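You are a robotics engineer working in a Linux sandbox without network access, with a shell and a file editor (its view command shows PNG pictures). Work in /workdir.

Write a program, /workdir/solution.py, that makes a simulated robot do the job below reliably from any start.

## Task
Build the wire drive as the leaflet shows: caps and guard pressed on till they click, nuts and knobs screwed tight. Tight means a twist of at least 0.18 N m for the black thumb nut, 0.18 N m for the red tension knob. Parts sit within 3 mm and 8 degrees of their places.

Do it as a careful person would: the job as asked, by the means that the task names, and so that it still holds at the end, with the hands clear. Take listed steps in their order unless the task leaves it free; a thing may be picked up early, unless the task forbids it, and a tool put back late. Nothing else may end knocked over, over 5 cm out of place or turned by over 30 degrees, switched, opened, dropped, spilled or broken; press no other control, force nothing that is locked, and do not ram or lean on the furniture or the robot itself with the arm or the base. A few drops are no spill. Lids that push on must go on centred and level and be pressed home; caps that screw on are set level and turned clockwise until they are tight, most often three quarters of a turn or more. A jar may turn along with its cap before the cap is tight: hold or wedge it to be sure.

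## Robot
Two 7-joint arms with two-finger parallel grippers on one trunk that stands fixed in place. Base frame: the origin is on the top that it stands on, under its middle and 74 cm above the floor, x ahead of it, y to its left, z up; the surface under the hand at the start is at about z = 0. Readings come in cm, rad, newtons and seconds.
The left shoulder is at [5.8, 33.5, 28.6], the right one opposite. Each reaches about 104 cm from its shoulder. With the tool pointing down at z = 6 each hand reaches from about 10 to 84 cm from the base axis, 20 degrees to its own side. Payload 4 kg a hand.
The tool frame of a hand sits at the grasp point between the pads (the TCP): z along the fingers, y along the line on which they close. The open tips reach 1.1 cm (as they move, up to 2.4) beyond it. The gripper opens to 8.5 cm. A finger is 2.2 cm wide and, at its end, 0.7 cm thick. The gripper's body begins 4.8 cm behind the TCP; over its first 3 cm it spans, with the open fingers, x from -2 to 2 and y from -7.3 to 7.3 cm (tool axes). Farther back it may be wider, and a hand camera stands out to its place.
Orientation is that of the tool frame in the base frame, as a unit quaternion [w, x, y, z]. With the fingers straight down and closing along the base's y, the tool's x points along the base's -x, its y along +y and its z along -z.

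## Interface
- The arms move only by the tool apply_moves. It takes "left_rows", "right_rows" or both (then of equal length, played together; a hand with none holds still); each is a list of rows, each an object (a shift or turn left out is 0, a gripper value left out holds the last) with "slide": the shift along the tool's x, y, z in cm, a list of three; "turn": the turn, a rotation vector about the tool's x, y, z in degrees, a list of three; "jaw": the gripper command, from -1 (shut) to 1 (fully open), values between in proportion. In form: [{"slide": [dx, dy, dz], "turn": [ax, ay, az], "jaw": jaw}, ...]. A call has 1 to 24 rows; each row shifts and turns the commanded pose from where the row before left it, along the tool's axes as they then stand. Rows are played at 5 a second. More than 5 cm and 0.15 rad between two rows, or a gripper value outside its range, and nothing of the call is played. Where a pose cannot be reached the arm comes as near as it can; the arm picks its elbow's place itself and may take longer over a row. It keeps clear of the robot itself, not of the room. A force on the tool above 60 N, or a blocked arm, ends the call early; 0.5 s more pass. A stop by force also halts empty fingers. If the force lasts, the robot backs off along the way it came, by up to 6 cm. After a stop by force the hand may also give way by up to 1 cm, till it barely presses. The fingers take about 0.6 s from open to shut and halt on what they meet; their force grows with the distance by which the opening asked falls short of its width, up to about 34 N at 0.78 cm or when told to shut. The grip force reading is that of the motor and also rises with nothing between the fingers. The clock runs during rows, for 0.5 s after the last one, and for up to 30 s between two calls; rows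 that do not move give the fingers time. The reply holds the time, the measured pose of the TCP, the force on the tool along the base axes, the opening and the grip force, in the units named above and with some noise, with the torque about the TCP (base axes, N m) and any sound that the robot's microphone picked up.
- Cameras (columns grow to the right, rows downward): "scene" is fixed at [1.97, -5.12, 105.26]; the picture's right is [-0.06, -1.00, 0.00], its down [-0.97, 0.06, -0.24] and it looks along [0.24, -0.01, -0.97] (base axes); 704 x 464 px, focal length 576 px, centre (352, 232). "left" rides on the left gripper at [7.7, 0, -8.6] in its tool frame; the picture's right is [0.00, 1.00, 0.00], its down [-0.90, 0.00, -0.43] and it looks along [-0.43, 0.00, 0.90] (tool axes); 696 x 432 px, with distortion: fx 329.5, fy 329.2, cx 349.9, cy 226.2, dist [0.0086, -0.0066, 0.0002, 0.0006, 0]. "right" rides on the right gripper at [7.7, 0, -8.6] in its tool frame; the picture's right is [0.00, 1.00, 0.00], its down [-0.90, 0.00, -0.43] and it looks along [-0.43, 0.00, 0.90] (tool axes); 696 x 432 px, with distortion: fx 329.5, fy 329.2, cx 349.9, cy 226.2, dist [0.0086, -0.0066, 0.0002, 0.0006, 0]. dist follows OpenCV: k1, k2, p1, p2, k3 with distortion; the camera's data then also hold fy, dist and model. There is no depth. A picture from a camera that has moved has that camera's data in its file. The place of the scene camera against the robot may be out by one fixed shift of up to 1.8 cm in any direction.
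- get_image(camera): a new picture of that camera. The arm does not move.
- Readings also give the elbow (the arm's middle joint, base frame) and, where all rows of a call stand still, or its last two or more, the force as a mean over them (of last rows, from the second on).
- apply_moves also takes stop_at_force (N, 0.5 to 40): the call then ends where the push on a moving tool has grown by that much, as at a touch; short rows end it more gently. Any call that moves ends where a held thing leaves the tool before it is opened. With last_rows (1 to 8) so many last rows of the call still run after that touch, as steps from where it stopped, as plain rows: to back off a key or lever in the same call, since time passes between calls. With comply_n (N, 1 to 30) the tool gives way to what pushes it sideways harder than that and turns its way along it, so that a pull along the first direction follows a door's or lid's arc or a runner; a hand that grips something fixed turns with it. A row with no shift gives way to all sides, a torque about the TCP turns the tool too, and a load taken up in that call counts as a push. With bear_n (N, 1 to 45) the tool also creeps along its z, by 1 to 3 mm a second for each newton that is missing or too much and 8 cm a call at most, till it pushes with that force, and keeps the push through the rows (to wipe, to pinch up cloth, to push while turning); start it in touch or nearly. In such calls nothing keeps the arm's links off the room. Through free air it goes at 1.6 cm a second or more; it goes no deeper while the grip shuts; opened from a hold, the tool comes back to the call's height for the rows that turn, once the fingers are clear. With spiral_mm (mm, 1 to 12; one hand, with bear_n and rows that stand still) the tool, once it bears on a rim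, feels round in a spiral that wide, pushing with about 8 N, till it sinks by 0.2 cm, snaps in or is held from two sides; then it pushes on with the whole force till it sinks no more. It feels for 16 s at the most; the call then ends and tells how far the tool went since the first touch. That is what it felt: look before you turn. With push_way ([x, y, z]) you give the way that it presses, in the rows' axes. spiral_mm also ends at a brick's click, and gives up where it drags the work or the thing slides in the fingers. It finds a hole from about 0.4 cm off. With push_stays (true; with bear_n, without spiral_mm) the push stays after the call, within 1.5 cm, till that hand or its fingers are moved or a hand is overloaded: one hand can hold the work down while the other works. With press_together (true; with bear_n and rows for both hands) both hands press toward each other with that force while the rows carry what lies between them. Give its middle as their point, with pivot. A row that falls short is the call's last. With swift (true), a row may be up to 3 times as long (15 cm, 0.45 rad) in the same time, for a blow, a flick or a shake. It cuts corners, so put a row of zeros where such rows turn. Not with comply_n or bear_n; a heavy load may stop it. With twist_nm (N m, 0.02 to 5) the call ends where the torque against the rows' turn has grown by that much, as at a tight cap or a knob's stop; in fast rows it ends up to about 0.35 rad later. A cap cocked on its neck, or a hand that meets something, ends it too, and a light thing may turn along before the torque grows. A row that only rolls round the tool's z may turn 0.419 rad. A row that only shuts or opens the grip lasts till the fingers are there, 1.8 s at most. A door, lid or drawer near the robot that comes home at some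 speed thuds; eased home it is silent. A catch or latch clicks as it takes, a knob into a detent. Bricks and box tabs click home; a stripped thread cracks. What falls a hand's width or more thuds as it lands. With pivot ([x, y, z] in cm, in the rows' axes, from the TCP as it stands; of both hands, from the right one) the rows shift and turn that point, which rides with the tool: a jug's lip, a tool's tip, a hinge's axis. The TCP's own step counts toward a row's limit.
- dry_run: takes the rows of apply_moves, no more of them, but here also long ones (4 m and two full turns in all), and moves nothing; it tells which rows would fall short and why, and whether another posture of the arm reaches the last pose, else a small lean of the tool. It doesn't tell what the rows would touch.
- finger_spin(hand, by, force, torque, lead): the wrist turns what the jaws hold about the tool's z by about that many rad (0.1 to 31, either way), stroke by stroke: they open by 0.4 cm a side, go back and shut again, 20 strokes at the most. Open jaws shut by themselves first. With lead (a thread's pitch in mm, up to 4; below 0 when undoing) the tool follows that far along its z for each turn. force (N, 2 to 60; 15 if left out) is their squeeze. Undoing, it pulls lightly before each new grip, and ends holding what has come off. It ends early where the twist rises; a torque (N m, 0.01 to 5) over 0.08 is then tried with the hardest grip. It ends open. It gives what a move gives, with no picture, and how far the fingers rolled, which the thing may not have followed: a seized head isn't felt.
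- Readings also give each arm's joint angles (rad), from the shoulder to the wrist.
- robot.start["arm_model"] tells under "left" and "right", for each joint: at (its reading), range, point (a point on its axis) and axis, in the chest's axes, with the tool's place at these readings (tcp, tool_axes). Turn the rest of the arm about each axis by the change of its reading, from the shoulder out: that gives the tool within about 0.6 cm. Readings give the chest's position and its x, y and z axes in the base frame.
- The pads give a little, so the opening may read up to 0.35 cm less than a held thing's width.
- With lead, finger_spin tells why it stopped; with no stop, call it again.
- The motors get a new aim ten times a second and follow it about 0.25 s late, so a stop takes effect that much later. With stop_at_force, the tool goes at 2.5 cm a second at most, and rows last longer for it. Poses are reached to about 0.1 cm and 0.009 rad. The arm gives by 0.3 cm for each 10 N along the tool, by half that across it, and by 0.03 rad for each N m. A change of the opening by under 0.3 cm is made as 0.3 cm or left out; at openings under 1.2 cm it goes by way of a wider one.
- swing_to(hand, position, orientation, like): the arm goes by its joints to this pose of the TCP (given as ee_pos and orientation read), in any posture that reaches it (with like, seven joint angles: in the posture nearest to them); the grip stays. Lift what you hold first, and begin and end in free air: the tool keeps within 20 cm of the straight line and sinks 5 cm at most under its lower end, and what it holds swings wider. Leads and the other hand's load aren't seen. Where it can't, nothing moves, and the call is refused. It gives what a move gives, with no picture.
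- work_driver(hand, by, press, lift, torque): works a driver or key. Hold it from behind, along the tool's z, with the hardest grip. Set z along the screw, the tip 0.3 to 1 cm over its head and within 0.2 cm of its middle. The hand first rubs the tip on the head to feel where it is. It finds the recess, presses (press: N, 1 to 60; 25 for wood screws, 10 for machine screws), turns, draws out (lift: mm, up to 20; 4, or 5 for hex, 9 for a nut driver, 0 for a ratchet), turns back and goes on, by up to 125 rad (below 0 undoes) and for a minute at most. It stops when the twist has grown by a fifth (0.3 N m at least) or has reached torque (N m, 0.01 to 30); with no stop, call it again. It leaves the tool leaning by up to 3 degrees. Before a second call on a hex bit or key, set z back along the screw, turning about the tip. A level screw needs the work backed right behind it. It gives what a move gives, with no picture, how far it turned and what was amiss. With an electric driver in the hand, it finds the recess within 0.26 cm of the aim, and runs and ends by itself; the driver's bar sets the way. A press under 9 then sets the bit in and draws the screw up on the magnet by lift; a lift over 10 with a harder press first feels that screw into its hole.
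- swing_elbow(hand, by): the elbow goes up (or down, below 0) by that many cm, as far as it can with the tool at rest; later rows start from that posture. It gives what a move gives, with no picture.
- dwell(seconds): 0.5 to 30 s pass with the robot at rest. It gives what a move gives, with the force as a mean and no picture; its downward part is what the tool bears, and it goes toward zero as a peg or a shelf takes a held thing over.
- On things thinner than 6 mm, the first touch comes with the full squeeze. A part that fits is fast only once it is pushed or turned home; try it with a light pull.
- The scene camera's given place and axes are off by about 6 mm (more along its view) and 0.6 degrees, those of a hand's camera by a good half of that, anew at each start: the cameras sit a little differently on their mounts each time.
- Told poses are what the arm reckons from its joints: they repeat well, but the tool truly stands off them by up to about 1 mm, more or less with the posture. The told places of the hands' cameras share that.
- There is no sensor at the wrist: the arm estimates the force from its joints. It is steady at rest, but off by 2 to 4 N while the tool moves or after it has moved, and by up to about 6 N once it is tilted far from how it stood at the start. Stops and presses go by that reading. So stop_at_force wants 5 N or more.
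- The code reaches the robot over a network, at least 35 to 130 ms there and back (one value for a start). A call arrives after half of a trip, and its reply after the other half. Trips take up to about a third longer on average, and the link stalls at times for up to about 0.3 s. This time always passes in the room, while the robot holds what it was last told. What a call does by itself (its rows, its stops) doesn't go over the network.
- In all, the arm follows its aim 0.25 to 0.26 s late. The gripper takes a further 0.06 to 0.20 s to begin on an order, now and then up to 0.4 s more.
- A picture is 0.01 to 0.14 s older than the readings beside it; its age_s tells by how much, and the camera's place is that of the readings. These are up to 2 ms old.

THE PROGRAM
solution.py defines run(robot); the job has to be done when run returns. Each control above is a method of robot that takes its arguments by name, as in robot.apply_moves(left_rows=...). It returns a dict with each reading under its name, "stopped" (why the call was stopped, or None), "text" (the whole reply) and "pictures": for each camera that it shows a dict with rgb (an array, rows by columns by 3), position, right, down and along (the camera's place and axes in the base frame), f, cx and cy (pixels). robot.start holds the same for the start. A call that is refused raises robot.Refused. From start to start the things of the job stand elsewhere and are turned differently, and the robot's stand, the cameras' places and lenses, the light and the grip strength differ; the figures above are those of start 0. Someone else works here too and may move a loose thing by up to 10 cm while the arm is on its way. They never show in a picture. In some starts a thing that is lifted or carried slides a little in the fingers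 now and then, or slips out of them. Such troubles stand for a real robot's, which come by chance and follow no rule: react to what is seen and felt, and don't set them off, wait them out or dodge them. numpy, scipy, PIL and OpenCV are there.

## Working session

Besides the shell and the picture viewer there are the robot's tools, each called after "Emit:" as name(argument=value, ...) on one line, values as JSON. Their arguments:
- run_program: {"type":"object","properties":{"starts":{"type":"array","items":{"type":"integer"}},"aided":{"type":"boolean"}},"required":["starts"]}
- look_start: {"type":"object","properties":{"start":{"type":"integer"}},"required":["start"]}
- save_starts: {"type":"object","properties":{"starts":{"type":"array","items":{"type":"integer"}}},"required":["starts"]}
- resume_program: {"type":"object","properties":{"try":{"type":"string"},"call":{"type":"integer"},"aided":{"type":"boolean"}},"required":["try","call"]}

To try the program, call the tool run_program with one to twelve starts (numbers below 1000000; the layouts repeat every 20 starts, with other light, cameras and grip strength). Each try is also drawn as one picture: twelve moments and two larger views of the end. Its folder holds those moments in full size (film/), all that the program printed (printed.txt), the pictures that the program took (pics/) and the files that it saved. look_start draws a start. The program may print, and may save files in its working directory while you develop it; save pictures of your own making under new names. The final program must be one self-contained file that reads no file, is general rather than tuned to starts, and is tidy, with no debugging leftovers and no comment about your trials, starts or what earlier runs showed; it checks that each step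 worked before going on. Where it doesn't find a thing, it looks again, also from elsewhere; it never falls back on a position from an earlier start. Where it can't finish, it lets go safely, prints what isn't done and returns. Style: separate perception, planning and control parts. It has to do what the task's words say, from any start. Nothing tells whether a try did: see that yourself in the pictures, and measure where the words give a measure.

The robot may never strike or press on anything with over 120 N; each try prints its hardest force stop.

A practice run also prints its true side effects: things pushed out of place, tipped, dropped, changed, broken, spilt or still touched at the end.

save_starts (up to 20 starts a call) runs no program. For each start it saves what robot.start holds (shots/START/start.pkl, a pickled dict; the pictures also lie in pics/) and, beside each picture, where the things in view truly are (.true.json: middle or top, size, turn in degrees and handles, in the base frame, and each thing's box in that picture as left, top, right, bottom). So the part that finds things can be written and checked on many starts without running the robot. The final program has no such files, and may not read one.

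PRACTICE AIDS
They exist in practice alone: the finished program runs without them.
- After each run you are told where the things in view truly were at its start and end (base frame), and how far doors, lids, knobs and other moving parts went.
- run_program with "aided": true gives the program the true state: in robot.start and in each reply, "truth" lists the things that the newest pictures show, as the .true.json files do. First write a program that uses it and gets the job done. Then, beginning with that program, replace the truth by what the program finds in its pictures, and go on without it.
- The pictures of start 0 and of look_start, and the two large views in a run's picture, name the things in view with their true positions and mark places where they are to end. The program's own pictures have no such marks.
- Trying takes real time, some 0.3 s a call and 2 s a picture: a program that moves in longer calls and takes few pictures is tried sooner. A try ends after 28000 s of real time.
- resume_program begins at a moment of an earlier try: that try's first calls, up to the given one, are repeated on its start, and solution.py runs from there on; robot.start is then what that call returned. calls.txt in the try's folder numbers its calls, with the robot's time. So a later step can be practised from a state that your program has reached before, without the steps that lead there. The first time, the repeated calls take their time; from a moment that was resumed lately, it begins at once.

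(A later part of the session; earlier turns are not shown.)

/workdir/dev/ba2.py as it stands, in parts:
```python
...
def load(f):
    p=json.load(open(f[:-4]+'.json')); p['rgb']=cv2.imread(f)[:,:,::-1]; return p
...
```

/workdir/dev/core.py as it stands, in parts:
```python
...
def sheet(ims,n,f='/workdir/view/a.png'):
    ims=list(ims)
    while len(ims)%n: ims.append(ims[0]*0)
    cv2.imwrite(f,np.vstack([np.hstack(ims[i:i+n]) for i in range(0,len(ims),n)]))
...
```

```bash
cd /workdir && cat src/00_head.py src/10_geometry.py src/20_product.py src/25_gripper.py
```

```text
"""Builds the four-roll wire drive with two arms.

Lengths are in cm and angles in rad. A pose is a 4 x 4 matrix. The file has
five parts: geometry, product (what the leaflet shows), perception, planning
and control.
"""
from dataclasses import dataclass, field
from functools import cached_property

import cv2
import numpy as np
from scipy.optimize import least_squares
from scipy.spatial.transform import Rotation


# ----------------------------------------------------------------------------
# Geometry
# ----------------------------------------------------------------------------

UP = np.array([0.0, 0.0, 1.0])


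def rotation(vector):
    return cv2.Rodrigues(np.asarray(vector, float).reshape(3))[0]


def rotation_vector(matrix):
    return Rotation.from_matrix(matrix).as_rotvec()


def pose(position=(0, 0, 0), axes=None):
    result = np.eye(4)
    result[:3, 3] = position
    if axes is not None:
        result[:3, :3] = axes
    return result


def upright(x, y, z=0.0, yaw=0.0):
    return pose((x, y, z), rotation((0, 0, yaw)))


def inverse(T):
    return pose(-T[:3, :3].T @ T[:3, 3], T[:3, :3].T)


def carry(T, points):
    return np.asarray(points, float) @ T[:3, :3].T + T[:3, 3]


def raised(T, height):
    return pose(UP * height) @ T


def nudged(T, step):
    """The pose after a shift and a turn, both given in its own axes."""
    return T @ pose(step[:3], rotation(step[3:]))


def yaw_of(T):
    return np.arctan2(T[1, 0], T[0, 0])


def tilt_of(T):
    return np.arccos(np.clip(T[2, 2], -1, 1))


def wrapped(angle, period=2 * np.pi):
    return (angle + period / 2) % period - period / 2


def length(vector):
    return float(np.linalg.norm(vector))


def unit(vectors):
    return vectors / (np.linalg.norm(vectors, axis=-1, keepdims=True) + 1e-12)


def line_samples(a, b, spacing):
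    """Points along a line, clear of its ends, with its direction."""
    a, b = np.asarray(a, float), np.asarray(b, float)
    count = max(1, int(length(b - a) / spacing))
    share = (np.arange(count) + 1.0) / (count + 1)
    return a + share[:, None] * (b - a), np.tile(unit(b - a), (count, 1))


def circle_samples(radius, z, x, y, spacing):
    count = max(12, int(2 * np.pi * radius / spacing))
    angle = 2 * np.pi * (np.arange(count) + 0.5) / count
    c, s = np.cos(angle), np.sin(angle)
    return (np.stack([x + radius * c, y + radius * s, 0 * c + z], 1),
            np.stack([-s, c, 0 * c], 1))


def slab_span(start, way, low, high):
    way = np.where(np.abs(way) < 1e-9, 1e-9, way)
    a, b = (low - start) / way, (high - start) / way
    return np.minimum(a, b), np.maximum(a, b)


@dataclass
class Ring:
    """A circle that shows on a level face."""
    radius: float
    z: float
    x: float = 0.0
    y: float = 0.0
    paint: str = ""

    def hull(self):
        return circle_samples(self.radius, self.z, self.x, self.y, 0.4)[0]

    def edges(self, eye, spacing):
        return [circle_samples(self.radius, self.z, self.x, self.y, spacing)]


@dataclass
class Outline:
    """A polygon that shows on a level face; shade is +1 if light, -1 if dark."""
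    corners: list
    z: float
    shade: int = 0

    def edges(self, eye, spacing):
        points = [(x, y, self.z) for x, y in self.corners]
        return [line_samples(a, b, spacing)
                for a, b in zip(points, points[1:] + points[:1])]


@dataclass
class Cylinder:
    """An upright cylinder; shows names those of its edges that stand out."""
    radius: float
    low: float
    high: float
    x: float = 0.0
    y: float = 0.0
    shows: str = "top sides foot"
    paint: str = ""

    def hull(self):
        return np.concatenate([circle_samples(self.radius, z, self.x, self.y, 0.4)[0]
                               for z in (self.low, self.high)])

    def edges(self, eye, spacing):
        found = [circle_samples(self.radius, z, self.x, self.y, spacing)
                 for name, z in (("top", self.high), ("foot", self.low))
                 if name in self.shows]
        dx, dy = eye[0] - self.x, eye[1] - self.y
        if "sides" in self.shows and np.hypot(dx, dy) > 2 * self.radius:
            half = np.arccos(self.radius / np.hypot(dx, dy))
            for angle in np.arctan2(dy, dx) + np.array([half, -half]):
                x = self.x + self.radius * np.cos(angle)
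                y = self.y + self.radius * np.sin(angle)
                found.append(line_samples((x, y, self.low), (x, y, self.high), spacing))
        return found

    def hides(self, points, eye, margin):
        way = eye - points
        start = points[:, :2] - (self.x, self.y)
        a = (way[:, :2] ** 2).sum(1) + 1e-9
        b = (start * way[:, :2]).sum(1)
        root = b * b - a * ((start ** 2).sum(1) - (self.radius + margin) ** 2)
        half = np.sqrt(np.maximum(root, 0))
        near, far = slab_span(points[:, 2], way[:, 2], self.low - margin, self.high + margin)
        near, far = np.maximum(near, (-b - half) / a), np.minimum(far, (half - b) / a)
        return (root > 0) & (far > np.maximum(near, 0))

    def distance(self, points):
        radial = np.hypot(points[:, 0] - self.x, points[:, 1] - self.y) - self.radius
        axial = np.maximum(self.low - points[:, 2], points[:, 2] - self.high)
        return np.maximum(radial, axial)


@dataclass
class Box:
    half_x: float
    half_y: float
    low: float
    high: float
    x: float = 0.0
    y: float = 0.0
    shows: str = "top sides foot"
    paint: str = ""

    def hull(self):
        return np.array([(x, y, z) for z in (self.low, self.high)
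                         for x, y in rectangle(self.half_x, self.half_y, self.x, self.y)])

    def edges(self, eye, spacing):
        corners = rectangle(self.half_x, self.half_y, self.x, self.y)
        found = []
        for name, z in (("top", self.high), ("foot", self.low)):
            if name in self.shows:
                found += Outline(corners, z).edges(eye, spacing)
        if "sides" in self.shows:
            found += [line_samples((x, y, self.low), (x, y, self.high), spacing)
                      for x, y in corners]
        return found

    def bounds(self, margin=0.0):
        return (np.array([self.x - self.half_x, self.y - self.half_y, self.low]) - margin,
                np.array([self.x + self.half_x, self.y + self.half_y, self.high]) + margin)

    def hides(self, points, eye, margin):
        near, far = slab_span(points, eye - points, *self.bounds(margin))
        return far.min(1) > np.maximum(near.max(1), 0)

    def distance(self, points):
        low, high = self.bounds()
        outside = np.maximum(low - points, points - high)
        return np.where(outside.max(1) > 0,
                        np.linalg.norm(np.maximum(outside, 0), axis=1), outside.max(1))


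def rectangle(half_x, half_y, x=0.0, y=0.0):
    return [(x - half_x, y - half_y), (x + half_x, y - half_y),
            (x + half_x, y + half_y), (x - half_x, y + half_y)]


def solids(shape):
    return [piece for piece in shape if isinstance(piece, (Cylinder, Box))]


def hidden(points, eye, bodies, margin):
    """Which points the bodies, pairs of shape and pose, hide from the eye."""
    result = np.zeros(len(points), bool)
    for shape, T in bodies:
        back = inverse(T)
        local, local_eye = carry(back, points), carry(back, eye)
        for piece in solids(shape):
            result |= piece.hides(local, local_eye, margin)
    return result


def distance_to(points, bodies):
    """Each point's distance from the nearest of the bodies."""
    result = np.full(len(points), 99.0)
    for shape, T in bodies:
        local = carry(inverse(T), points)
        for piece in solids(shape):
            result = np.minimum(result, piece.distance(local))
    return result


# ----------------------------------------------------------------------------
# Product: the housing and the parts, as the leaflet shows them
# ----------------------------------------------------------------------------
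# The housing's frame lies in the middle of its top plate, x along the arrow
# and y toward the motor. A part's frame lies in the middle of its underside.

PLATE_HEIGHT = 4.4
WIRE_Y, AXLE_Y, ARM_Y, SHAFT_Y = 1.275, -0.6, 3.155, -2.03
SOCKET_X, AXLE_X, PIVOT_X, STUD_X = 7.5, 3.6, 0.9, 6.3

PLATE = Outline(rectangle(9.3, 5.4), 0)
SOCKETS = [Outline(rectangle(0.84, 0.84, k * SOCKET_X, WIRE_Y), 0, -1) for k in (-1, 0, 1)]
ARROW = Outline([(-2.266, -4.85), (0.987, -4.85), (0.987, -5.284), (2.46, -4.714),
                 (0.987, -4.144), (0.987, -4.578), (-2.266, -4.578)], 0, 1)
PINS = [Cylinder(0.5, 0, 1.85, 0, SHAFT_Y, "sides")] + [
    pin for k in (-1, 1) for pin in (
        Cylinder(0.5, 0, 2.3, k * AXLE_X, AXLE_Y, "sides"),
        Cylinder(0.3, 2.3, 3.3, k * AXLE_X, AXLE_Y, "sides"),
        Cylinder(0.3, 0, 1.95, k * PIVOT_X, ARM_Y, "sides"),
        Cylinder(0.3, 0, 2.05, k * STUD_X, ARM_Y, "sides"))]
CASE = [Box(9.3, 5.4, -PLATE_HEIGHT, 0, shows=""),
        Box(2.1, 5.2, -PLATE_HEIGHT, -0.1, 0, 10.5, shows="")]
HOUSING = [PLATE, ARROW] + SOCKETS + PINS + CASE


@dataclass(eq=False)
class Kind:
    """A kind of part.

    The jaws take it where it is grip_width wide, with the fingertips between
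    the two grip_heights above its underside. It looks the same after a turn
    by period (0 if round). falls lists the other ways in which it can rest, as
    the turn of its axis from the vertical and the direction of that turn.
    """
    name: str
    shape: list
    paint: str
    grip_width: float
    grip_heights: tuple
    period: float = 0.0
    falls: tuple = ()
    fastening: str = "loose"

    @cached_property
    def hull(self):
        return np.concatenate([piece.hull() for piece in solids(self.shape)])

    @cached_property
    def height(self):
        return self.hull[:, 2].max()

    @cached_property
    def middle(self):
        return UP * self.height / 2

    def resting(self, x, y, axes):
        """The pose with these axes, on the bench, with the middle over x and y."""
        offset = axes @ self.middle
        return pose((x - offset[0], y - offset[1], -(self.hull @ axes[2]).min()), axes)


def guide(colour):
    shape = [Box(0.8, 0.8, 0, 4.0, paint=colour)]
    shape += [Box(0.35, 0.2, 2.58, 2.98, x, 0, "", "brass") for x in (-1.15, 1.15)]
    return Kind(f"{colour} wire guide", shape, colour, 1.6, (2.0, 3.3), np.pi,
                ((90, 90), (76, 0), (180, 0)))


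def gear(size, radius):
    shape = [Cylinder(radius, 0, 1.12, shows="top sides", paint="brass"),
             Ring(1.03, 1.16), Ring(0.54, 1.16, paint="hole")]
    return Kind(f"{size} gear", shape, "brass", 2 * radius, (0.15, 0.6), falls=((90, 0),))


def cap(name, paint, radius, rim, top_radius, top):
    shape = [Cylinder(radius, 0, rim, paint=paint),
             Cylinder(top_radius, rim, top, shows="top", paint=paint)]
    return Kind(name, shape, paint, 2 * radius, (0.15, 0.55), falls=((90, 0), (180, 0)),
                fastening="click")


BLUE_GUIDE, WHITE_GUIDE, GREEN_GUIDE = guide("blue"), guide("white"), guide("green")
SMALL_GEAR, LARGE_GEAR = gear("small", 1.6), gear("large", 2.2)
PRESSURE_ARM = Kind(
    "pressure arm",
    [Box(3.5, 0.9, 0, 1.15, paint="steel"), Cylinder(0.5, 1.15, 3.05, shows="sides", paint="steel"),
     Ring(0.35, 1.15, -2.7, 0, "hole"), Ring(0.35, 1.15, 2.7, 0, "hole")],
    "steel", 1.0, (1.35, 1.8), np.pi, ((90, 90), (115, 90)))
FEED_ROLL = Kind(
    "grooved feed roll", [Cylinder(1.85, 0, 1.15, paint="black"), Ring(0.55, 1.15, paint="hole")],
    "black", 3.7, (0.15, 0.6), falls=((90, 0),))
PRESSURE_ROLL = Kind(
    "pressure roll",
    [Cylinder(1.83, 0, 1.12, shows="top sides", paint="steel"), Ring(1.39, 1.12, paint="red"),
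     Ring(0.86, 1.12, paint="steel"), Ring(0.56, 1.12, paint="hole")],
    "red", 3.7, (0.15, 0.7), falls=((90, 0),))
GUARD = cap("gear guard", "yellow", 1.5, 1.07, 1.2, 1.38)
AXLE_CAP = cap("axle cap", "orange", 0.85, 1.03, 0.7, 1.2)
THUMB_NUT = Kind(
    "black thumb nut",
    [Cylinder(0.75, 0, 1.58, paint="brass"), Cylinder(1.26, 1.58, 3.0, paint="black"),
     Ring(0.4, 3.0, paint="brass")],
    "black", 2.5, (1.6, 2.0), falls=((72, 0), (180, 0)), fastening="screw")
KNOB = Kind(
    "red tension knob",
    [Cylinder(0.7, 0, 1.16, paint="brass"), Cylinder(0.7, 1.16, 2.79, shows="sides", paint="red"),
     Cylinder(1.27, 2.79, 4.18, paint="red")],
    "red", 2.5, (2.75, 3.2), falls=((79, 0), (180, 0)), fastening="screw")


@dataclass(eq=False)
class Seat:
    """A part's place on the housing, and its height where it first meets its pin or socket."""
    kind: Kind
    x: float
    y: float
    z: float
    entry: float


SEATS = (
    [Seat(BLUE_GUIDE, -SOCKET_X, WIRE_Y, -1.0, 0), Seat(WHITE_GUIDE, 0, WIRE_Y, -1.0, 0),
     Seat(GREEN_GUIDE, SOCKET_X, WIRE_Y, -1.0, 0), Seat(SMALL_GEAR, 0, SHAFT_Y, 0, 1.9)]
    + [Seat(kind, k * x, y, z, entry)
       for kind, x, y, z, entry in ((LARGE_GEAR, AXLE_X, AXLE_Y, 0, 2.3),
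                                    (PRESSURE_ARM, AXLE_X, ARM_Y, 0, 2.05),
                                    (FEED_ROLL, AXLE_X, AXLE_Y, 1.16, 2.3),
                                    (PRESSURE_ROLL, AXLE_X, ARM_Y, 1.15, 3.1))
       for k in (-1, 1)]
    + [Seat(GUARD, 0, SHAFT_Y, 1.16, 1.9)]
    + [Seat(kind, k * x, y, z, entry)
       for kind, x, y, z, entry in ((AXLE_CAP, AXLE_X, ARM_Y, 2.3, 3.1),
                                    (THUMB_NUT, AXLE_X, AXLE_Y, 2.31, 3.3),
                                    (KNOB, STUD_X, ARM_Y, 1.15, 2.05))
       for k in (-1, 1)])
KINDS = list(dict.fromkeys(seat.kind for seat in SEATS))


def tip_reach(opening):
    """How far the fingertips stand beyond the TCP at this opening."""
    return np.sqrt(5.67 ** 2 - (opening / 2 - 0.55) ** 2) - 3.22


def gripper_shape(opening):
    """The fingers, palm, camera and wrist in the tool's frame."""
    tip, half = tip_reach(opening), opening / 2
    shape = [Box(2.0, 7.0, -9.5, -4.8), Cylinder(4.0, -15, -9.5), Cylinder(5.0, -35, -15)]
    for k in (-1, 1):
        shape += [Box(1.1, 0.33, tip - 3.75, tip, 0, k * (half + 0.33)),
                  Box(0.75, 0.16, tip - 3.75, tip - 0.4, 0, k * (half + 0.82)),
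                  Box(0.75, 0.16, tip - 3.75, tip - 0.9, 0, k * (half + 1.14)),
                  Box(1.4, 1.6, tip - 5.5, tip - 3.7, 0, k * (half + 1.6)),
                  Box(1.9, 2.4, -4.8, tip - 5.3, 0, k * (half + 2.4))]
    return shape


CAMERA_BODY = Box(2.8, 2.2, -12.5, -7.8, 7.8, 0)
```

```bash
cd /workdir && cat src/30_edges.py src/35_fit.py
```

```text
# ----------------------------------------------------------------------------
# Perception
# ----------------------------------------------------------------------------

TABLE_COLOUR = np.array([0.82, 1.0, 0.84], np.float32)
PAINTS = {  # red less green, blue less yellow, tolerance, least and most brightness
    "table": (-0.165, -0.065, 0.075, 0.3, 1.4),
    "blue": (-0.32, 0.48, 0.25, 0.2, 9), "green": (-0.5, -0.17, 0.18, 0.2, 9),
    "brass": (0.12, -0.43, 0.17, 0.2, 9), "yellow": (0.15, -0.66, 0.16, 0.4, 9),
    "orange": (0.41, -0.52, 0.16, 0.4, 9), "red": (0.58, -0.31, 0.2, 0.2, 9),
    "black": (0.02, -0.07, 0.13, -1, 0.68), "white": (0.01, -0.07, 0.12, 0.6, 9),
    "steel": (0.0, -0.06, 0.12, 0.3, 9), "plate": (-0.03, -0.06, 0.09, 0.2, 0.95),
    "hole": (-0.07, -0.06, 0.2, -1, 0.55)}


class View:
    """A picture with its camera; mount corrects the camera's told pose."""

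    def __init__(self, picture, mount=np.zeros(6), blockers=()):
        axes = np.array([picture[name] for name in ("right", "down", "along")], float).T
        left, _, right = np.linalg.svd(axes)
        self.told = pose(picture["position"], left @ right)
        self.focal = np.array([picture["f"], picture.get("fy", picture["f"])])
        self.centre = np.array([picture["cx"], picture["cy"]])
        self.distortion = np.array(picture.get("dist", np.zeros(5)), float)
        self.image = cv2.GaussianBlur(picture["rgb"].astype(np.float32), (0, 0), 0.7)
        self.blockers = list(blockers)
        self.remount(mount)

    def remount(self, mount):
        self.pose = nudged(self.told, mount)
        self.eye = self.pose[:3, 3]

    def project(self, points):
        local = (np.asarray(points, float) - self.eye) @ self.pose[:3, :3]
        depth = np.maximum(local[..., 2], 1e-3)
        x, y = np.clip(local[..., 0] / depth, -2, 2), np.clip(local[..., 1] / depth, -2, 2)
        k1, k2, p1, p2, k3 = self.distortion
        r2 = x * x + y * y
        gain = 1 + r2 * (k1 + r2 * (k2 + r2 * k3))
        bent = [x * gain + 2 * p1 * x * y + p2 * (r2 + 2 * x * x),
                y * gain + 2 * p2 * x * y + p1 * (r2 + 2 * y * y)]
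        return np.stack(bent, -1) * self.focal + self.centre

    def on_level(self, pixels, z):
        """The points at height z that show in these pixels."""
        plain = (np.asarray(pixels, float).reshape(-1, 1, 2) - self.centre) / self.focal
        plain = cv2.undistortPoints(plain, np.eye(3), self.distortion).reshape(-1, 2)
        ways = np.c_[plain, np.ones(len(plain))] @ self.pose[:3, :3].T
        return self.eye + ways * ((z - self.eye[2]) / np.minimum(ways[:, 2], -1e-3))[:, None]

    def inside(self, pixels, border=4):
        rows, columns = self.image.shape[:2]
        return ((pixels > border) & (pixels < (columns - border, rows - border))).all(-1)

    def colours(self, pixels):
        grid = np.asarray(pixels, np.float32)
        grid = grid.reshape(-1, grid.shape[-2], 2)
        values = cv2.remap(self.image, grid, None, cv2.INTER_CUBIC,
                           borderMode=cv2.BORDER_REPLICATE)
        return values.reshape(*np.shape(pixels)[:-1], 3)

    @cached_property
    def tints(self):
        """Hue and brightness of each pixel, with the bench top as the standard."""
        pixels = self.image[::4, ::4].reshape(-1, 3)
        greenness = (2 * pixels[:, 1] - pixels[:, 0] - pixels[:, 2]) / (pixels.sum(1) + 30)
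        typical = np.percentile(greenness, 85)
        bench = np.median(pixels[np.abs(greenness - typical) <= 0.2 * abs(typical)], 0)
        image = self.image * (TABLE_COLOUR / np.maximum(bench, 1))
        brightness = image.max(2)
        red, green, blue = np.moveaxis(image, 2, 0) / (brightness + 0.08)
        return np.stack([red - green, blue - (red + green) / 2, brightness], 2)

    def sees(self, points, others=(), margin=0.1):
        return (self.inside(self.project(points))
                & ~hidden(points, self.eye, self.blockers + list(others), margin))


def likeness(tints, paint):
    """From 0 to 1, how well the tints agree with a paint."""
    red, blue, tolerance, darkest, lightest = PAINTS[paint]
    distance = np.hypot(tints[..., 0] - red, tints[..., 1] - blue) / tolerance
    within = np.minimum(tints[..., 2] - darkest, lightest - tints[..., 2])
    return np.clip(2 * (1.25 - distance), 0, 1) * np.clip(0.5 + 5 * within, 0, 1)


class Edges:
    """The edges of a shape that one view shows when the shape has pose T."""

    def __init__(self, view, shape, T, others=(), spacing=0.15):
        eye = carry(inverse(T), view.eye)
        runs = [(points, ways, np.full(len(points), getattr(piece, "shade", 0)))
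                for piece in shape for points, ways in piece.edges(eye, spacing)]
        points, ways, shades = (np.concatenate(column) for column in zip(*runs))
        seen = (~hidden(points, eye, [(shape, np.eye(4))], -0.02)
                & view.sees(carry(T, points), others))
        self.view = view
        self.points, self.ways, self.shades = points[seen], ways[seen], shades[seen]

    def __len__(self):
        return len(self.points)

    def place(self, T):
        """Pixels of the edge points, and the normals toward the inner side."""
        pixels = self.view.project(carry(T, self.points))
        along = unit(self.view.project(carry(T, self.points + 0.01 * self.ways)) - pixels)
        return pixels, np.stack([along[:, 1], -along[:, 0]], 1)

    def contrast(self, change):
        """Edge strength from colour changes shaped (points, samples, 3)."""
        shades = self.shades[:, None]
        return np.where(shades == 0, np.linalg.norm(change, axis=2),
                        np.maximum(change.sum(2) * shades / np.sqrt(3), 0))

    def measure(self, T, reach):
        """Finds the picture's edge within reach pixels across each model edge."""
        pixels, self.normals = self.place(T)
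        steps = np.arange(-reach - 0.5, reach + 0.75, 0.25)
        profile = self.view.colours(pixels[:, None] + steps[:, None] * self.normals[:, None])
        strength = self.contrast(profile[:, 4:] - profile[:, :-4])
        steps = steps[2:-2]
        peak = np.zeros(strength.shape, bool)
        peak[:, 1:-1] = ((strength[:, 1:-1] >= strength[:, :-2])
                         & (strength[:, 1:-1] > strength[:, 2:]))
        merit = peak * np.sqrt(strength) * np.exp(-0.5 * (steps / reach) ** 2)
        best = np.clip(merit.argmax(1), 1, len(steps) - 2)
        index = np.arange(len(best))
        before, top, after = (strength[index, best + k] for k in (-1, 0, 1))
        shift = np.clip(0.5 * (before - after) / np.minimum(before - 2 * top + after, -1e-6), -1, 1)
        self.found = pixels + (steps[best] + 0.25 * shift)[:, None] * self.normals
        self.weights = peak[index, best] * np.clip((top - 2.5) / 8, 0, 1)

    def misfit(self, T):
        """Distances in pixels between the model's edges and the measured ones."""
        return ((self.view.project(carry(T, self.points)) - self.found) * self.normals).sum(1)


def shifted(T, step, axes, middle):
    """The pose after a shift along the axes and a turn about its point middle."""
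    point = carry(T, middle)
    return pose(point + axes @ step[:3], rotation(axes @ step[3:])) @ pose(-point) @ T


def solve(misfit, start, spread, weights, tolerance):
    """Robust least squares that keeps each unknown within about its spread of zero."""
    base = misfit(start)
    slopes = np.stack([(misfit(start + 1e-4 * way) - base) / 1e-4
                       for way in np.eye(len(start))], 1)
    prior = (0.8 / np.asarray(spread)) ** 2
    step = np.zeros(len(start))
    for _ in range(8):
        trust = weights / (1 + ((base + slopes @ step) / tolerance) ** 2)
        step = -np.linalg.solve(slopes.T @ (slopes * trust[:, None]) + np.diag(prior),
                                slopes.T @ (trust * base) + prior * start)
    return start + step


def agreement(edge_sets, T):
    """The share of the model's edge points that have a picture edge on them."""
    hits = [(np.abs(edges.misfit(T)) < 1.0) & (edges.weights > 0.15) for edges in edge_sets]
    return float(np.concatenate(hits).mean())


def fit_edges(views, shape, guess, spread, others=(), reaches=(5, 3, 2, 1.5),
              axes=np.eye(3), middle=np.zeros(3), spacing=0.15):
    """Fits a shape's pose to the views; returns the pose and its agreement."""
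    def posed(step):
        return shifted(guess, step, axes, middle)

    step = np.zeros(6)
    for reach in reaches:
        edge_sets = [Edges(view, shape, posed(step), others, spacing) for view in views]
        edge_sets = [edges for edges in edge_sets if len(edges) >= 8]
        if not edge_sets:
            return guess, 0.0
        for edges in edge_sets:
            edges.measure(posed(step), reach)
        step = solve(lambda s: np.concatenate([edges.misfit(posed(s)) for edges in edge_sets]),
                     step, spread, np.concatenate([edges.weights for edges in edge_sets]),
                     0.3 * reach)
    return posed(step), agreement(edge_sets, posed(step))


def search_edges(view, shape, poses, others=(), spacing=0.2):
    """Of poses near the first one, that whose edges are the strongest."""
    edges = Edges(view, shape, poses[0], others, spacing)
    if len(edges) < 8:
        return poses[0]
    stack = np.array(poses)
    pixels = view.project(edges.points @ stack[:, :3, :3].transpose(0, 2, 1) + stack[:, None, :3, 3])
    normals = edges.place(poses[0])[1]
    change = view.colours(pixels + normals) - view.colours(pixels - normals)
    strength = edges.contrast(change.transpose(1, 0, 2))
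    return poses[int(np.minimum(strength, 30).sum(0).argmax())]


def lattice(*spans):
    """All combinations of steps, given as (limit, stride) pairs; zero comes first."""
    axes = [stride * np.arange(-round(limit / stride), round(limit / stride) + 1)
            for limit, stride in spans]
    steps = np.stack(np.meshgrid(*axes), -1).reshape(-1, len(spans))
    return steps[np.argsort(np.abs(steps).sum(1))]


def locate_housing(views):
    """The housing's pose and agreement, found by its grey plate with the white arrow."""
    cell, half = 0.3, 42
    x, y = np.meshgrid(np.arange(0, 70, cell), np.arange(-48, 48, cell))

    def stencil(corners, yaw):
        canvas = np.zeros((8 * half + 1, 8 * half + 1), np.float32)
        corners = np.array(corners) @ rotation((0, 0, yaw))[:2, :2].T
        cv2.fillPoly(canvas, [np.int32(np.round(4 * (corners / cell + half)))], 1)
        canvas = cv2.blur(canvas, (5, 5))[::4, ::4]
        return canvas / canvas.sum()

    matches = []
    for view in views:
        points = np.stack([x, y, np.full_like(x, PLATE_HEIGHT)], -1)
        seen = view.sees(points.reshape(-1, 3), margin=0.4).reshape(x.shape)
        tints = cv2.remap(view.tints, view.project(points).astype(np.float32), None, cv2.INTER_LINEAR)
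        grey = np.float32(likeness(tints, "plate") * seen)
        white = np.float32(likeness(tints, "white") * seen * (tints[..., 2] > 1.0))
        for yaw in np.radians(np.arange(0, 360, 4)):
            score = (cv2.matchTemplate(grey, stencil(PLATE.corners, yaw), cv2.TM_CCORR) ** 3
                     * cv2.matchTemplate(white, stencil(ARROW.corners, yaw), cv2.TM_CCORR))
            _, best, _, (column, row) = cv2.minMaxLoc(score)
            spot = (row + half, column + half)
            matches.append((best, upright(x[spot], y[spot], PLATE_HEIGHT, yaw), view))
    matches.sort(key=lambda match: -match[0])
    return max((find_housing(view, guess, limit=1.0) for _, guess, view in matches[:8]),
               key=lambda result: result[1])


def find_housing(view, guess, others=(), limit=0.6):
    """The housing's pose as one view shows it, and the agreement."""
    stride = length(view.eye - guess[:3, 3]) / 250
    poses = [guess @ upright(x, y, 0, yaw)
             for x, y, yaw in lattice((limit, stride), (limit, stride), (0.03, 0.015))]
    guess = search_edges(view, HOUSING, poses, others, 0.5)
    return fit_edges([view], HOUSING, guess, (0.5, 0.5, 0.3, 1e-4, 1e-4, 0.05), others,
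                     (4, 2.5, 1.5), spacing=0.25)


def calibrate(view_sets, housing):
    """Finds the housing's pose and each camera's mount from its views of the housing."""
    housing = upright(housing[0, 3], housing[1, 3], PLATE_HEIGHT, yaw_of(housing))
    pairs = [(k, view) for k, views in enumerate(view_sets) for view in views]
    edge_sets, kept = [], []
    for k, view in pairs:
        seen_at, agreed = find_housing(view, housing, limit=1.2)
        edges = Edges(view, HOUSING, seen_at, spacing=0.25)
        if agreed > 0.6 and len(edges) > 30:
            edges.measure(seen_at, 1.5)
            edge_sets.append(edges)
            kept.append(k)
    if any(kept.count(k) < 3 for k in range(len(view_sets))):
        return None

    def misfit(values):
        T = housing @ upright(*values[:4])
        for k, edges in zip(kept, edge_sets):
            edges.view.remount(values[4 + 6 * k:10 + 6 * k])
        return np.concatenate([edges.misfit(T) for edges in edge_sets])

    spread = [1, 1, 0.01, 0.1] + [0.5, 0.5, 0.5, 0.01, 0.01, 0.01] * len(view_sets)
    weights = np.concatenate([edges.weights for edges in edge_sets])
    values = np.zeros(len(spread))
    for tolerance in (5, 1, 0.7):
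        values = solve(misfit, values, spread, weights, tolerance)
    mounts = values[4:].reshape(-1, 6)
    for k, view in pairs:
        view.remount(mounts[k])
    return housing @ upright(*values[:4]), mounts
```

```bash
cd /workdir && cat src/40_detect.py src/50_reach.py src/60_hand.py; cat dev/core.py dev/mk.sh dev/t_survey.py dev/v9.py
```

```text
MIRRORING = ("steel", "brass")      # their upright faces show the bench's colour


@dataclass(eq=False)
class Sighting:
    kind: Kind
    pose: np.ndarray
    score: float = 1.0

    @property
    def middle(self):
        return carry(self.pose, self.kind.middle)

    @property
    def body(self):
        return self.kind.shape, self.pose


def fill_hull(canvas, pixels, value):
    hull = cv2.convexHull(np.int32(np.round(np.clip(pixels, -3000, 3000) * 8)))
    cv2.fillConvexPoly(canvas, hull, value, shift=3)


def covered(view, bodies, margin):
    """The pixels that the bodies take up, with a margin in pixels."""
    canvas = np.zeros(view.image.shape[:2], np.uint8)
    for shape, T in view.blockers + list(bodies):
        for piece in solids(shape):
            points = carry(T, piece.hull())
            if ((points - view.eye) @ view.pose[:3, 2]).min() > 0.5:
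                fill_hull(canvas, view.project(points), 1)
    return cv2.dilate(canvas, np.ones((2 * margin + 1,) * 2, np.uint8))


class Patch:
    """A part of a view at a millimetre to the pixel, to hold drawn parts against."""
    SIZE = 110
    CODES = {paint: code for code, paint in enumerate(PAINTS, 2)}

    def __init__(self, view, pixel, blind):
        self.view, self.pixel = view, np.asarray(pixel, float)
        depth = (view.on_level(pixel, 1.0)[0] - view.eye) @ view.pose[:3, 2]
        self.zoom = 10 * depth / view.focal[0]
        warp = np.c_[self.zoom * np.eye(2), self.SIZE / 2 - self.zoom * self.pixel]
        tints = cv2.warpAffine(view.tints, warp, (self.SIZE,) * 2)
        self.open = cv2.warpAffine(blind, warp, (self.SIZE,) * 2, borderValue=1) == 0
        self.likeness = {paint: likeness(tints, paint) for paint in PAINTS}

    def draw(self, kind, T):
        """A picture of paint codes; 1 marks faces of no certain colour."""
        canvas = np.zeros((self.SIZE,) * 2, np.uint8)
        eye = carry(inverse(T), self.view.eye)
        layers = sorted(solids(kind.shape), key=lambda piece: -length(piece.hull().mean(0) - eye))
        layers += [piece for piece in kind.shape
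                   if isinstance(piece, Ring) and piece.paint and eye[2] > piece.z]
        for piece in layers:
            points = carry(T, piece.hull())
            pixels = (self.view.project(points) - self.pixel) * self.zoom + self.SIZE / 2
            if piece.paint in MIRRORING and not isinstance(piece, Ring):
                fill_hull(canvas, pixels, 1)
                pixels = pixels[points[:, 2] >= points[:, 2].mean()]
            fill_hull(canvas, pixels, self.CODES[piece.paint])
        return canvas

    def score(self, kind, T):
        """From 0 to 1: the part's paints are there, and bare bench is around them."""
        canvas = self.draw(kind, T)
        inside = np.uint8(canvas > 0)
        if (self.open & (inside > 0)).sum() < 0.6 * inside.sum():
            return 0.0
        total = weight = 0.0
        for paint in {piece.paint for piece in kind.shape if piece.paint}:
            area = self.open & (canvas == self.CODES[paint])
            if area.any():
                total += np.sqrt(area.sum()) * self.likeness[paint][area].mean()
                weight += np.sqrt(area.sum())
        distance = cv2.distanceTransform(1 - inside, cv2.DIST_L2, 3)
        near = 0.8 + 1.2 * self.zoom
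        around = self.open & (distance > near) & (distance < near + 3.5)
        if not weight or not around.any():
            return 0.0
        return float(total / weight * self.likeness["table"][around].mean())

    def centred(self, kind, axes):
        """The resting pose with these axes whose main paint is centred on the patch."""
        x, y, _ = self.view.on_level(self.pixel, 1.0)[0]
        moments = cv2.moments(np.uint8(
            self.draw(kind, kind.resting(x, y, axes)) == self.CODES[kind.paint]))
        if not moments["m00"]:
            return kind.resting(x, y, axes)
        off = np.array([moments["m10"], moments["m01"]]) / moments["m00"] - self.SIZE / 2
        drawn = self.view.on_level(self.pixel + off / self.zoom, 1.5)[0]
        dx, dy, _ = self.view.on_level(self.pixel, 1.5)[0] - drawn
        return kind.resting(x + dx, y + dy, axes)

    def best(self, kind, fallen):
        """The likeliest sighting of a kind, standing or else fallen."""
        if fallen:
            rests = [rotation((0, 0, yaw)) @ rotation((0, np.radians(tilt), 0))
                     @ rotation((0, 0, np.radians(side)))
                     for tilt, side in kind.falls
                     for yaw in np.arange(0, 2 * np.pi if tilt < 180 else kind.period + 0.01, 0.26)]
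        else:
            rests = [rotation((0, 0, yaw)) for yaw in np.arange(0, kind.period + 0.01, 0.17)]
        poses = [self.centred(kind, axes) for axes in rests]
        T = max(poses, key=lambda T: self.score(kind, T))
        score = self.score(kind, T)
        for size in (0.2, 0.1, 0.05) if score > 0.25 else ():
            for way in np.r_[np.eye(6)[[0, 1, 5]], -np.eye(6)[[0, 1, 5]]] * (1, 1, 1, 1, 1, 0.5):
                other = shifted(T, size * way, np.eye(3), kind.middle)
                if (better := self.score(kind, other)) > score:
                    T, score = other, better
        return Sighting(kind, T, score)


def find_parts(view, bodies, kinds=KINDS, near=None):
    """The loose parts that a view shows on the bench, apart from the known bodies."""
    blind = covered(view, bodies, 2)
    sightings = []
    for paint in {kind.paint for kind in kinds}:
        mask = np.uint8((likeness(view.tints, paint) > 0.5) & (blind == 0))
        mask = cv2.morphologyEx(mask, cv2.MORPH_CLOSE, np.ones((3, 3), np.uint8))
        _, _, stats, pixels = cv2.connectedComponentsWithStats(mask)
        for stat, pixel in zip(stats[1:], pixels[1:]):
            point = view.on_level(pixel, 1.0)[0]
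            area = stat[cv2.CC_STAT_AREA] * ((point - view.eye) @ view.pose[:3, 2] / view.focal[0]) ** 2
            if (not 0.9 < area < 35 or length(point - view.eye) > 75
                    or near is not None and length(point[:2] - near[0][:2]) > near[1]):
                continue
            patch = Patch(view, pixel, blind)
            if patch.likeness["table"][patch.open].mean() < 0.3:
                continue
            for kind in (kind for kind in kinds if kind.paint == paint):
                sightings.append(patch.best(kind, False))
                if sightings[-1].score < 0.8:
                    sightings.append(patch.best(kind, True))
                    sightings[-1].score -= 0.04
    kept = []
    for sighting in sorted(sightings, key=lambda s: -s.score):
        if sighting.score > 0.45 and all(length(sighting.middle - other.middle) > 2.2 for other in kept):
            kept.append(sighting)
    return kept


# ----------------------------------------------------------------------------
# Planning
# ----------------------------------------------------------------------------

WRIST = 30.95                   # from the TCP back to the wrist's middle
REACH = (26.5, 71.0)            # usable distances from shoulder to wrist
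ROLL_LIMIT = np.radians(130)    # usable roll either side of the arm's plane


def tool_axes(heading, lean=0.0, bank=0.0):
    """Fingers down, with the camera toward heading; a lean raises the camera."""
    level = rotation((0, 0, heading)) @ np.diag([1.0, -1.0, -1.0])
    return level @ rotation((0, lean, 0)) @ rotation((bank, 0, 0))


def tool_pose(position, heading, lean=0.0):
    return pose(position, tool_axes(heading, lean))


def heading_of(T):
    return np.arctan2(T[0, 1], -T[1, 1])


class Arm:
    """What one arm can reach, and the ways along which it gets there."""

    def __init__(self, name, start):
        model = start["arm_model"][name]
        self.name = name
        self.side = 1 if name == "left" else -1
        self.shoulder = np.array(start["chest position"]) + model["point"][0]
        self.shoulder[2] = start["chest position"][2] + model["point"][1][2]

    def to_wrist(self, T):
        return T[:3, 3] - WRIST * T[:3, 2] - self.shoulder

    def bearing(self, T):
        way = self.to_wrist(T)
        return np.arctan2(way[1], way[0])

    def roll(self, T):
        return wrapped(heading_of(T) - self.bearing(T))

    def reaches(self, T):
        return (REACH[0] <= length(self.to_wrist(T)) <= REACH[1]
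                and abs(self.roll(T)) <= ROLL_LIMIT)

    def route(self, start, goal, last_joint, step=4.0, turn=0.13):
        """Poses from start to goal that keep off the arm's inner limit and its wrist's stop."""
        roll = -self.side * last_joint
        roll += wrapped(self.roll(start) - roll)
        spin = wrapped(heading_of(goal) - heading_of(start))
        if abs(spin) > 0.5:
            swept = self.roll(goal) - roll + wrapped(self.bearing(goal) - self.bearing(start))
            spin = swept + wrapped(spin - swept)
        lean = rotation_vector(start[:3, :3].T @ rotation((0, 0, -spin)) @ goal[:3, :3])
        shift = goal[:3, 3] - start[:3, 3]
        count = int(np.ceil(max(length(shift) / step, np.hypot(spin, length(lean)) / turn, 1)))
        poses = []
        for share in np.arange(1, count) / count:
            T = pose(start[:3, 3] + share * shift,
                     rotation((0, 0, share * spin)) @ start[:3, :3] @ rotation(share * lean))
            way = self.to_wrist(T)
            needed = np.sqrt(max(REACH[0] ** 2 - way[2] ** 2, 0)) - length(way[:2])
            T[:2, 3] += max(needed, 0) * unit(way[:2])
            poses.append(T)
        return poses + [goal]


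# ----------------------------------------------------------------------------
# Control
# ----------------------------------------------------------------------------

FULL_OPENING = 8.53


class Trouble(Exception):
    """A step did not work."""


class Link:
    """Calls the robot and keeps its latest readings."""

    def __init__(self, robot):
        self.robot = robot
        self.readings = robot.start

    def call(self, name, **arguments):
        try:
            self.readings = getattr(self.robot, name)(**arguments)
        except self.robot.Refused as refusal:
            raise Trouble(f"{name} was refused: {refusal}") from refusal
        return self.readings

    def picture(self, camera):
        return self.robot.get_image(camera=camera)["pictures"][camera]


class Hand:
    """Moves one arm and its gripper; aim is the pose last commanded."""

    def __init__(self, link, name):
        self.link = link
        self.name = name
        self.arm = Arm(name, link.robot.start)
        self.aim = self.pose
        self.mount = np.zeros(6)

    def reading(self, name):
        return self.link.readings[f"{self.name}_{name}"]

    @property
    def pose(self):
        w, x, y, z = self.reading("orientation")
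        return pose(self.reading("ee_pos"), Rotation.from_quat([x, y, z, w]).as_matrix())

    @property
    def opening(self):
        return self.reading("gripper_width")

    def rows_through(self, poses):
        rows = []
        for T in poses:
            step = inverse(self.aim) @ T
            turn = rotation_vector(step[:3, :3])
            count = int(np.ceil(max(length(step[:3, 3]) / 4.9, length(turn) / 0.148, 1)))
            for k in range(count):
                slide = rotation(-turn * k / count) @ step[:3, 3] / count
                rows.append({"slide": slide.tolist(), "turn": np.degrees(turn / count).tolist()})
            self.aim = T
        return rows

    def play(self, rows, **options):
        """Plays rows; returns why they were stopped, or None."""
        for first in range(0, len(rows), 24):
            reply = self.link.call("apply_moves", **{f"{self.name}_rows": rows[first:first + 24]},
                                   **options)
            if reply["stopped"]:
                self.aim = self.pose
                return reply["stopped"]
        return None

    def route(self, *goals):
        poses = [self.aim]
        last_joint = self.reading("joint angles")[6]
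        for goal in goals:
            leg = self.arm.route(poses[-1], goal, last_joint)
            for before, after in zip(poses[-1:] + leg, leg):
                last_joint -= self.arm.side * wrapped(self.arm.roll(after) - self.arm.roll(before))
            poses += leg
        return poses[1:]

    def arrived(self):
        miss = inverse(self.aim) @ self.pose
        return length(miss[:3, 3]) < 0.5 and length(rotation_vector(miss[:3, :3])) < 0.04

    def move(self, *goals, opening=None):
        """Moves through free air by way of the goals."""
        rows = self.rows_through(self.route(*goals))
        if opening is not None:
            rows[0]["jaw"] = jaw_for(opening)
        stop = self.play(rows)
        if stop or not self.arrived():
            self.aim = self.pose
            raise Trouble(f"the {self.name} hand did not arrive ({stop or 'out of reach'})")

    def set_opening(self, opening):
        self.play([{"jaw": jaw_for(opening)}])

    def look(self):
        return View(self.link.picture(self.name), self.mount,
                    [(gripper_shape(self.opening), self.pose)])


def jaw_for(opening):
    return float(np.clip(2 * opening / FULL_OPENING - 1, -1, 1))


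def move_together(hands, goals):
    """Moves both hands at once, each on its own side."""
    plans = [hand.rows_through(hand.route(goal)) for hand, goal in zip(hands, goals)]
    count = max(len(rows) for rows in plans)
    plans = [rows + [{}] * (count - len(rows)) for rows in plans]
    for first in range(0, count, 24):
        rows = {f"{hand.name}_rows": plan[first:first + 24] for hand, plan in zip(hands, plans)}
        if hands[0].link.call("apply_moves", **rows)["stopped"]:
            break
    for hand, goal in zip(hands, goals):
        if not hand.arrived():
            hand.aim = hand.pose
            hand.move(goal)

import glob,pickle,json,sys,os
def _load(g):
    for f in sorted(glob.glob('/workdir/src/*.py')): exec(compile(open(f).read(),f,'exec'),g)
_load(globals())
np.set_printoptions(precision=3,suppress=True,linewidth=170)
def loadpic(f):
    p=json.load(open(f[:-4]+'.json')); p['rgb']=cv2.imread(f)[:,:,::-1]; return p
def overlay(view,items,centre=None,r=60,size=400,others=()):
    "items: (shape,T)"
    c=view.project(items[0][1][:3,3]+[0,0,.8]) if centre is None else view.project(centre)
    k=size/(2*r); M=np.array([[k,0,size/2-k*c[0]],[0,k,size/2-k*c[1]]])
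    im=cv2.warpAffine(np.clip(view.image,0,255).astype(np.uint8)[:,:,::-1].copy(),M,(size,size),flags=cv2.INTER_CUBIC)
    for sh,T in items:
        e=Edges(view,sh,T,others)
        for p in e.place(T)[0] if len(e) else []:
            q=(p-c)*k+size/2; cv2.circle(im,(int(q[0]*8),int(q[1]*8)),8,(255,0,255),-1,cv2.LINE_AA,3)
    return im
def sheet(ims,n,f='/workdir/view/a.png'):
    ims=list(ims)
    while len(ims)%n: ims.append(ims[0]*0)
    cv2.imwrite(f,np.vstack([np.hstack(ims[i:i+n]) for i in range(0,len(ims),n)]))
def fit_params(views,make,x0,reaches=(5,3,2,1.5),sig=None,others=()):
    "make(x)->(shape,T); fits free shape parameters by moving the edge samples numerically"
    x=np.array(x0,float)+np.random.default_rng(0).uniform(.001,.004,len(x0)); sig=np.ones(len(x)) if sig is None else np.array(sig,float)
    def raw(v,x,ref):
        sh,T=make(x); eye=carry(inverse(T),v.eye); out=[]
        for piece,rp in zip(sh,ref):
            for (p,w),(q,_) in zip(piece.edges(eye,.15),rp.edges(eye,.15)):
                if len(p)!=len(q): return None
                out.append(p)
        return carry(T,np.concatenate(out))
    for reach in reaches:
        sh,T=make(x); J=[];r=[];W=[]
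        for v in views:
            e=Edges(v,sh,T,others)
            if not len(e): continue
            e.measure(T,reach); allp=raw(v,x,sh); P=carry(T,e.points)
            idx=np.linalg.norm(allp[None]-P[:,None],axis=2).argmin(1); j=[]
            for k in range(len(x)):
                for h in (1e-4,-1e-4):
                    y=x.copy(); y[k]+=h; q=raw(v,y,sh)
                    if q is not None and len(q)==len(allp): break
                j.append(((v.project(q[idx])-v.project(allp[idx]))*e.normals).sum(1)/h)
            J.append(np.array(j).T); r.append(e.misfit(T)); W.append(e.weights)
        J=np.vstack(J); r=np.concatenate(r); W=np.concatenate(W); d=np.zeros(len(x))
        for _ in range(10):
            w=W/(1+((r+J@d)/(.25*reach))**2)
            d=-np.linalg.solve(J.T@(J*w[:,None])+np.diag(1/sig**2),J.T@(w*r)+(x-x0)/sig**2)
        x=x+d
    return x,np.median(abs(r+J@d)[W>0])
#!/bin/bash
# usage: mk.sh [extra dev files...]
cd /workdir; cat src/*.py "$@" > solution.py; python3 -c "import ast;ast.parse(open('solution.py').read())"
import pickle
def run(robot):
    link=Link(robot); hands=[Hand(link,n) for n in ('left','right')]; log=[]
    def snap(h,tag): log.append((tag,h.name,link.picture(h.name),h.pose,h.opening,h.reading('joint angles')))
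    for x,y in ((26,30),(50,22),(44,46)):
        move_together(hands,[tool_pose((x,y*h.arm.side,34),0) for h in hands])
        for h in hands: snap(h,'survey')
    L,R=hands
    R.move(tool_pose((50,0,26),0,np.radians(55))); snap(R,'leaflet')
    if abs(robot.start['left_ee_pos'][0]-48.59)<.02:
        R.move(tool_pose((40,0,20),np.radians(90)),tool_pose((42,5,6),np.radians(90)))
        L.move(tool_pose((42,26,20),np.radians(90),np.radians(-35)),tool_pose((42,22,12),np.radians(90),np.radians(-35)))
        for w in (8.5,3.7,1.6):
            R.set_opening(w); snap(L,'finger'); log.append(('other',R.pose,R.opening))
        L.move(tool_pose((42,30,16),np.radians(90),np.radians(-35)))
        R.move(tool_pose((42,5,7),np.radians(0)))
        snap(L,'finger'); log.append(('other',R.pose,R.opening))
    pickle.dump(log,open('log.pkl','wb'))
exec(open('/workdir/dev/core.py').read())
import time
for s in range(4):
    log=pickle.load(open(f'runs/006_start{s}/log.pkl','rb'))
    V=[View(e[2],blockers=[(gripper_shape(e[4]),e[3])]) for e in log[:6]]
    H,a=locate_housing(V[2:4]); H[2,3]=4.4; t=time.time(); groups=[]
    for i,v in enumerate(V):
        for g in find_parts(v,[(CASE+PINS,H)]):
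            for G in groups:
                if length(G[0][1].middle-g.middle)<2.5: G.append((i,g)); break
            else: groups.append([(i,g)])
    print('start',s,len(groups),round(time.time()-t,1))
    T=json.load(open(f'shots/{s}/pics/000_scene.true.json'))['things']
    for G in groups:
        m=np.mean([g.middle for _,g in G],0); t=[t for t in T if length(np.array(t['centre'])-m)<2.5]
        names={g.kind.name+('*' if tilt_of(g.pose)>.5 else '') for _,g in G}
        if s==0 or len(names)>1 or not t or len(G)<2 or max(g.score for _,g in G)<.8: print(' ',np.round(m,1),t[0]['name'] if t else None,names,' '.join(f"{g.score:.2f}"+(f"{g.kind.name[:3]}{np.degrees(tilt_of(g.pose)):.0f}" if len(names)>1 else '') for _,g in G))
```

```bash
cd /workdir && ls runs runs/006_start0 runs/006_start0/pics | head -40; cat dev/v10.py; python3 - <<'E'
exec(open('/workdir/dev/core.py').read())
log=pickle.load(open('runs/006_start1/log.pkl','rb'))
ims=[e[2]['rgb'][:,:,::-1] for e in log[:6]]
sheet(ims,2)
T=json.load(open('shots/0/pics/000_scene.true.json'))
print(T.keys())
for t in T['things']: print({k:v for k,v in t.items() if k!='box'})
E
```

```text
runs:
002_start0
003_start0
004_start0
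005_start0
006_start0
006_start1
006_start2
006_start3

runs/006_start0:
calls.txt
film
film.png
log.pkl
pics
printed.txt
solution.py

runs/006_start0/pics:
000_left.json
000_left.png
000_right.json
000_right.png
000_scene.json
000_scene.png
004_left.json
004_left.png
005_right.json
005_right.png
007_left.json
007_left.png
008_right.json
008_right.png
011_left.json
011_left.png
012_right.json
012_right.png
014_right.json
014_right.png
exec(open('/workdir/dev/core.py').read())
out=[]
for s,i in ((2,0),(2,3)):
    log=pickle.load(open(f'runs/006_start{s}/log.pkl','rb')); e=log[i]
    v=View(e[2],blockers=[(gripper_shape(e[4]),e[3])])
    im=np.clip(v.image,0,255).astype(np.uint8)[:,:,::-1].copy()
    m=np.stack([likeness(v.tints,'steel'),likeness(v.tints,'table')*.6,likeness(v.tints,'brass')],2)
    m=(m*255).astype(np.uint8); c=covered(v,[],2)>0; m[c]//=3
    out+=[im[:380,:],m[:380]]
sheet(out,2)
dict_keys(['time_s', 'things'])
{'name': 'small gear', 'centre': [44.3, 19.1, 0.6], 'size': [3.2, 3.2, 1.2], 'yaw': -116.0, 'tilt': 0, 'foot_top_z': [0.0, 1.2]}
{'name': 'blue wire guide', 'centre': [50.3, 11.9, 2.0], 'size': [3.0, 1.6, 4.0], 'yaw': -156.0, 'tilt': 0, 'foot_top_z': [0.0, 4.0]}
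{'name': 'white wire guide', 'centre': [57.4, 14.9, 2.0], 'size': [3.0, 1.6, 4.0], 'yaw': -29.0, 'tilt': 0, 'foot_top_z': [0.0, 4.0]}
{'name': 'green wire guide', 'centre': [26.0, 30.8, 2.0], 'size': [3.0, 1.6, 4.0], 'yaw': 59.0, 'tilt': 0, 'foot_top_z': [0.0, 4.0]}
{'name': 'large gear', 'centre': [47.4, 28.6, 0.6], 'size': [4.4, 4.4, 1.2], 'yaw': 13.0, 'tilt': 0, 'foot_top_z': [0.0, 1.2]}
{'name': 'grooved feed roll', 'centre': [18.4, 13.3, 0.6], 'size': [3.7, 3.7, 1.2], 'yaw': 170.0, 'tilt': 0, 'foot_top_z': [0.0, 1.2]}
{'name': 'pressure arm', 'centre': [34.8, -32.9, 1.6], 'size': [7.0, 1.8, 3.1], 'yaw': 140.0, 'tilt': 0, 'foot_top_z': [0.0, 3.1]}
{'name': 'pressure roll', 'centre': [18.0, -28.2, 0.6], 'size': [3.7, 3.7, 1.2], 'yaw': 27.0, 'tilt': 0, 'foot_top_z': [0.0, 1.2]}
{'name': 'large gear', 'centre': [21.3, 4.9, 0.6], 'size': [4.4, 4.4, 1.2], 'yaw': -155.0, 'tilt': 0, 'foot_top_z': [0.0, 1.2]}
{'name': 'grooved feed roll', 'centre': [37.2, 25.9, 0.6], 'size': [3.7, 3.7, 1.2], 'yaw': -100.0, 'tilt': 0, 'foot_top_z': [0.0, 1.2]}
{'name': 'pressure arm', 'centre': [50.2, -40.2, 1.6], 'size': [7.0, 1.8, 3.1], 'yaw': -129.0, 'tilt': 0, 'foot_top_z': [0.0, 3.1]}
{'name': 'pressure roll', 'centre': [32.5, -23.3, 0.6], 'size': [3.7, 3.7, 1.2], 'yaw': -129.0, 'tilt': 0, 'foot_top_z': [0.0, 1.2]}
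{'name': 'gear guard', 'centre': [22.9, -37.3, 0.7], 'size': [3.0, 3.0, 1.4], 'yaw': 101.0, 'tilt': 0, 'foot_top_z': [0.0, 1.4]}
{'name': 'black thumb nut', 'centre': [28.0, 22.0, 1.5], 'size': [2.5, 2.5, 3.0], 'yaw': -6.0, 'tilt': 0, 'foot_top_z': [0.0, 3.0]}
{'name': 'axle cap', 'centre': [25.4, -50.1, 0.6], 'size': [1.7, 1.7, 1.2], 'yaw': -65.0, 'tilt': 0, 'foot_top_z': [0.0, 1.2]}
{'name': 'red tension knob', 'centre': [43.6, -32.0, 1.1], 'size': [2.5, 2.5, 4.2], 'yaw': -82.0, 'tilt': 79, 'foot_top_z': [-0.5, 2.7]}
```

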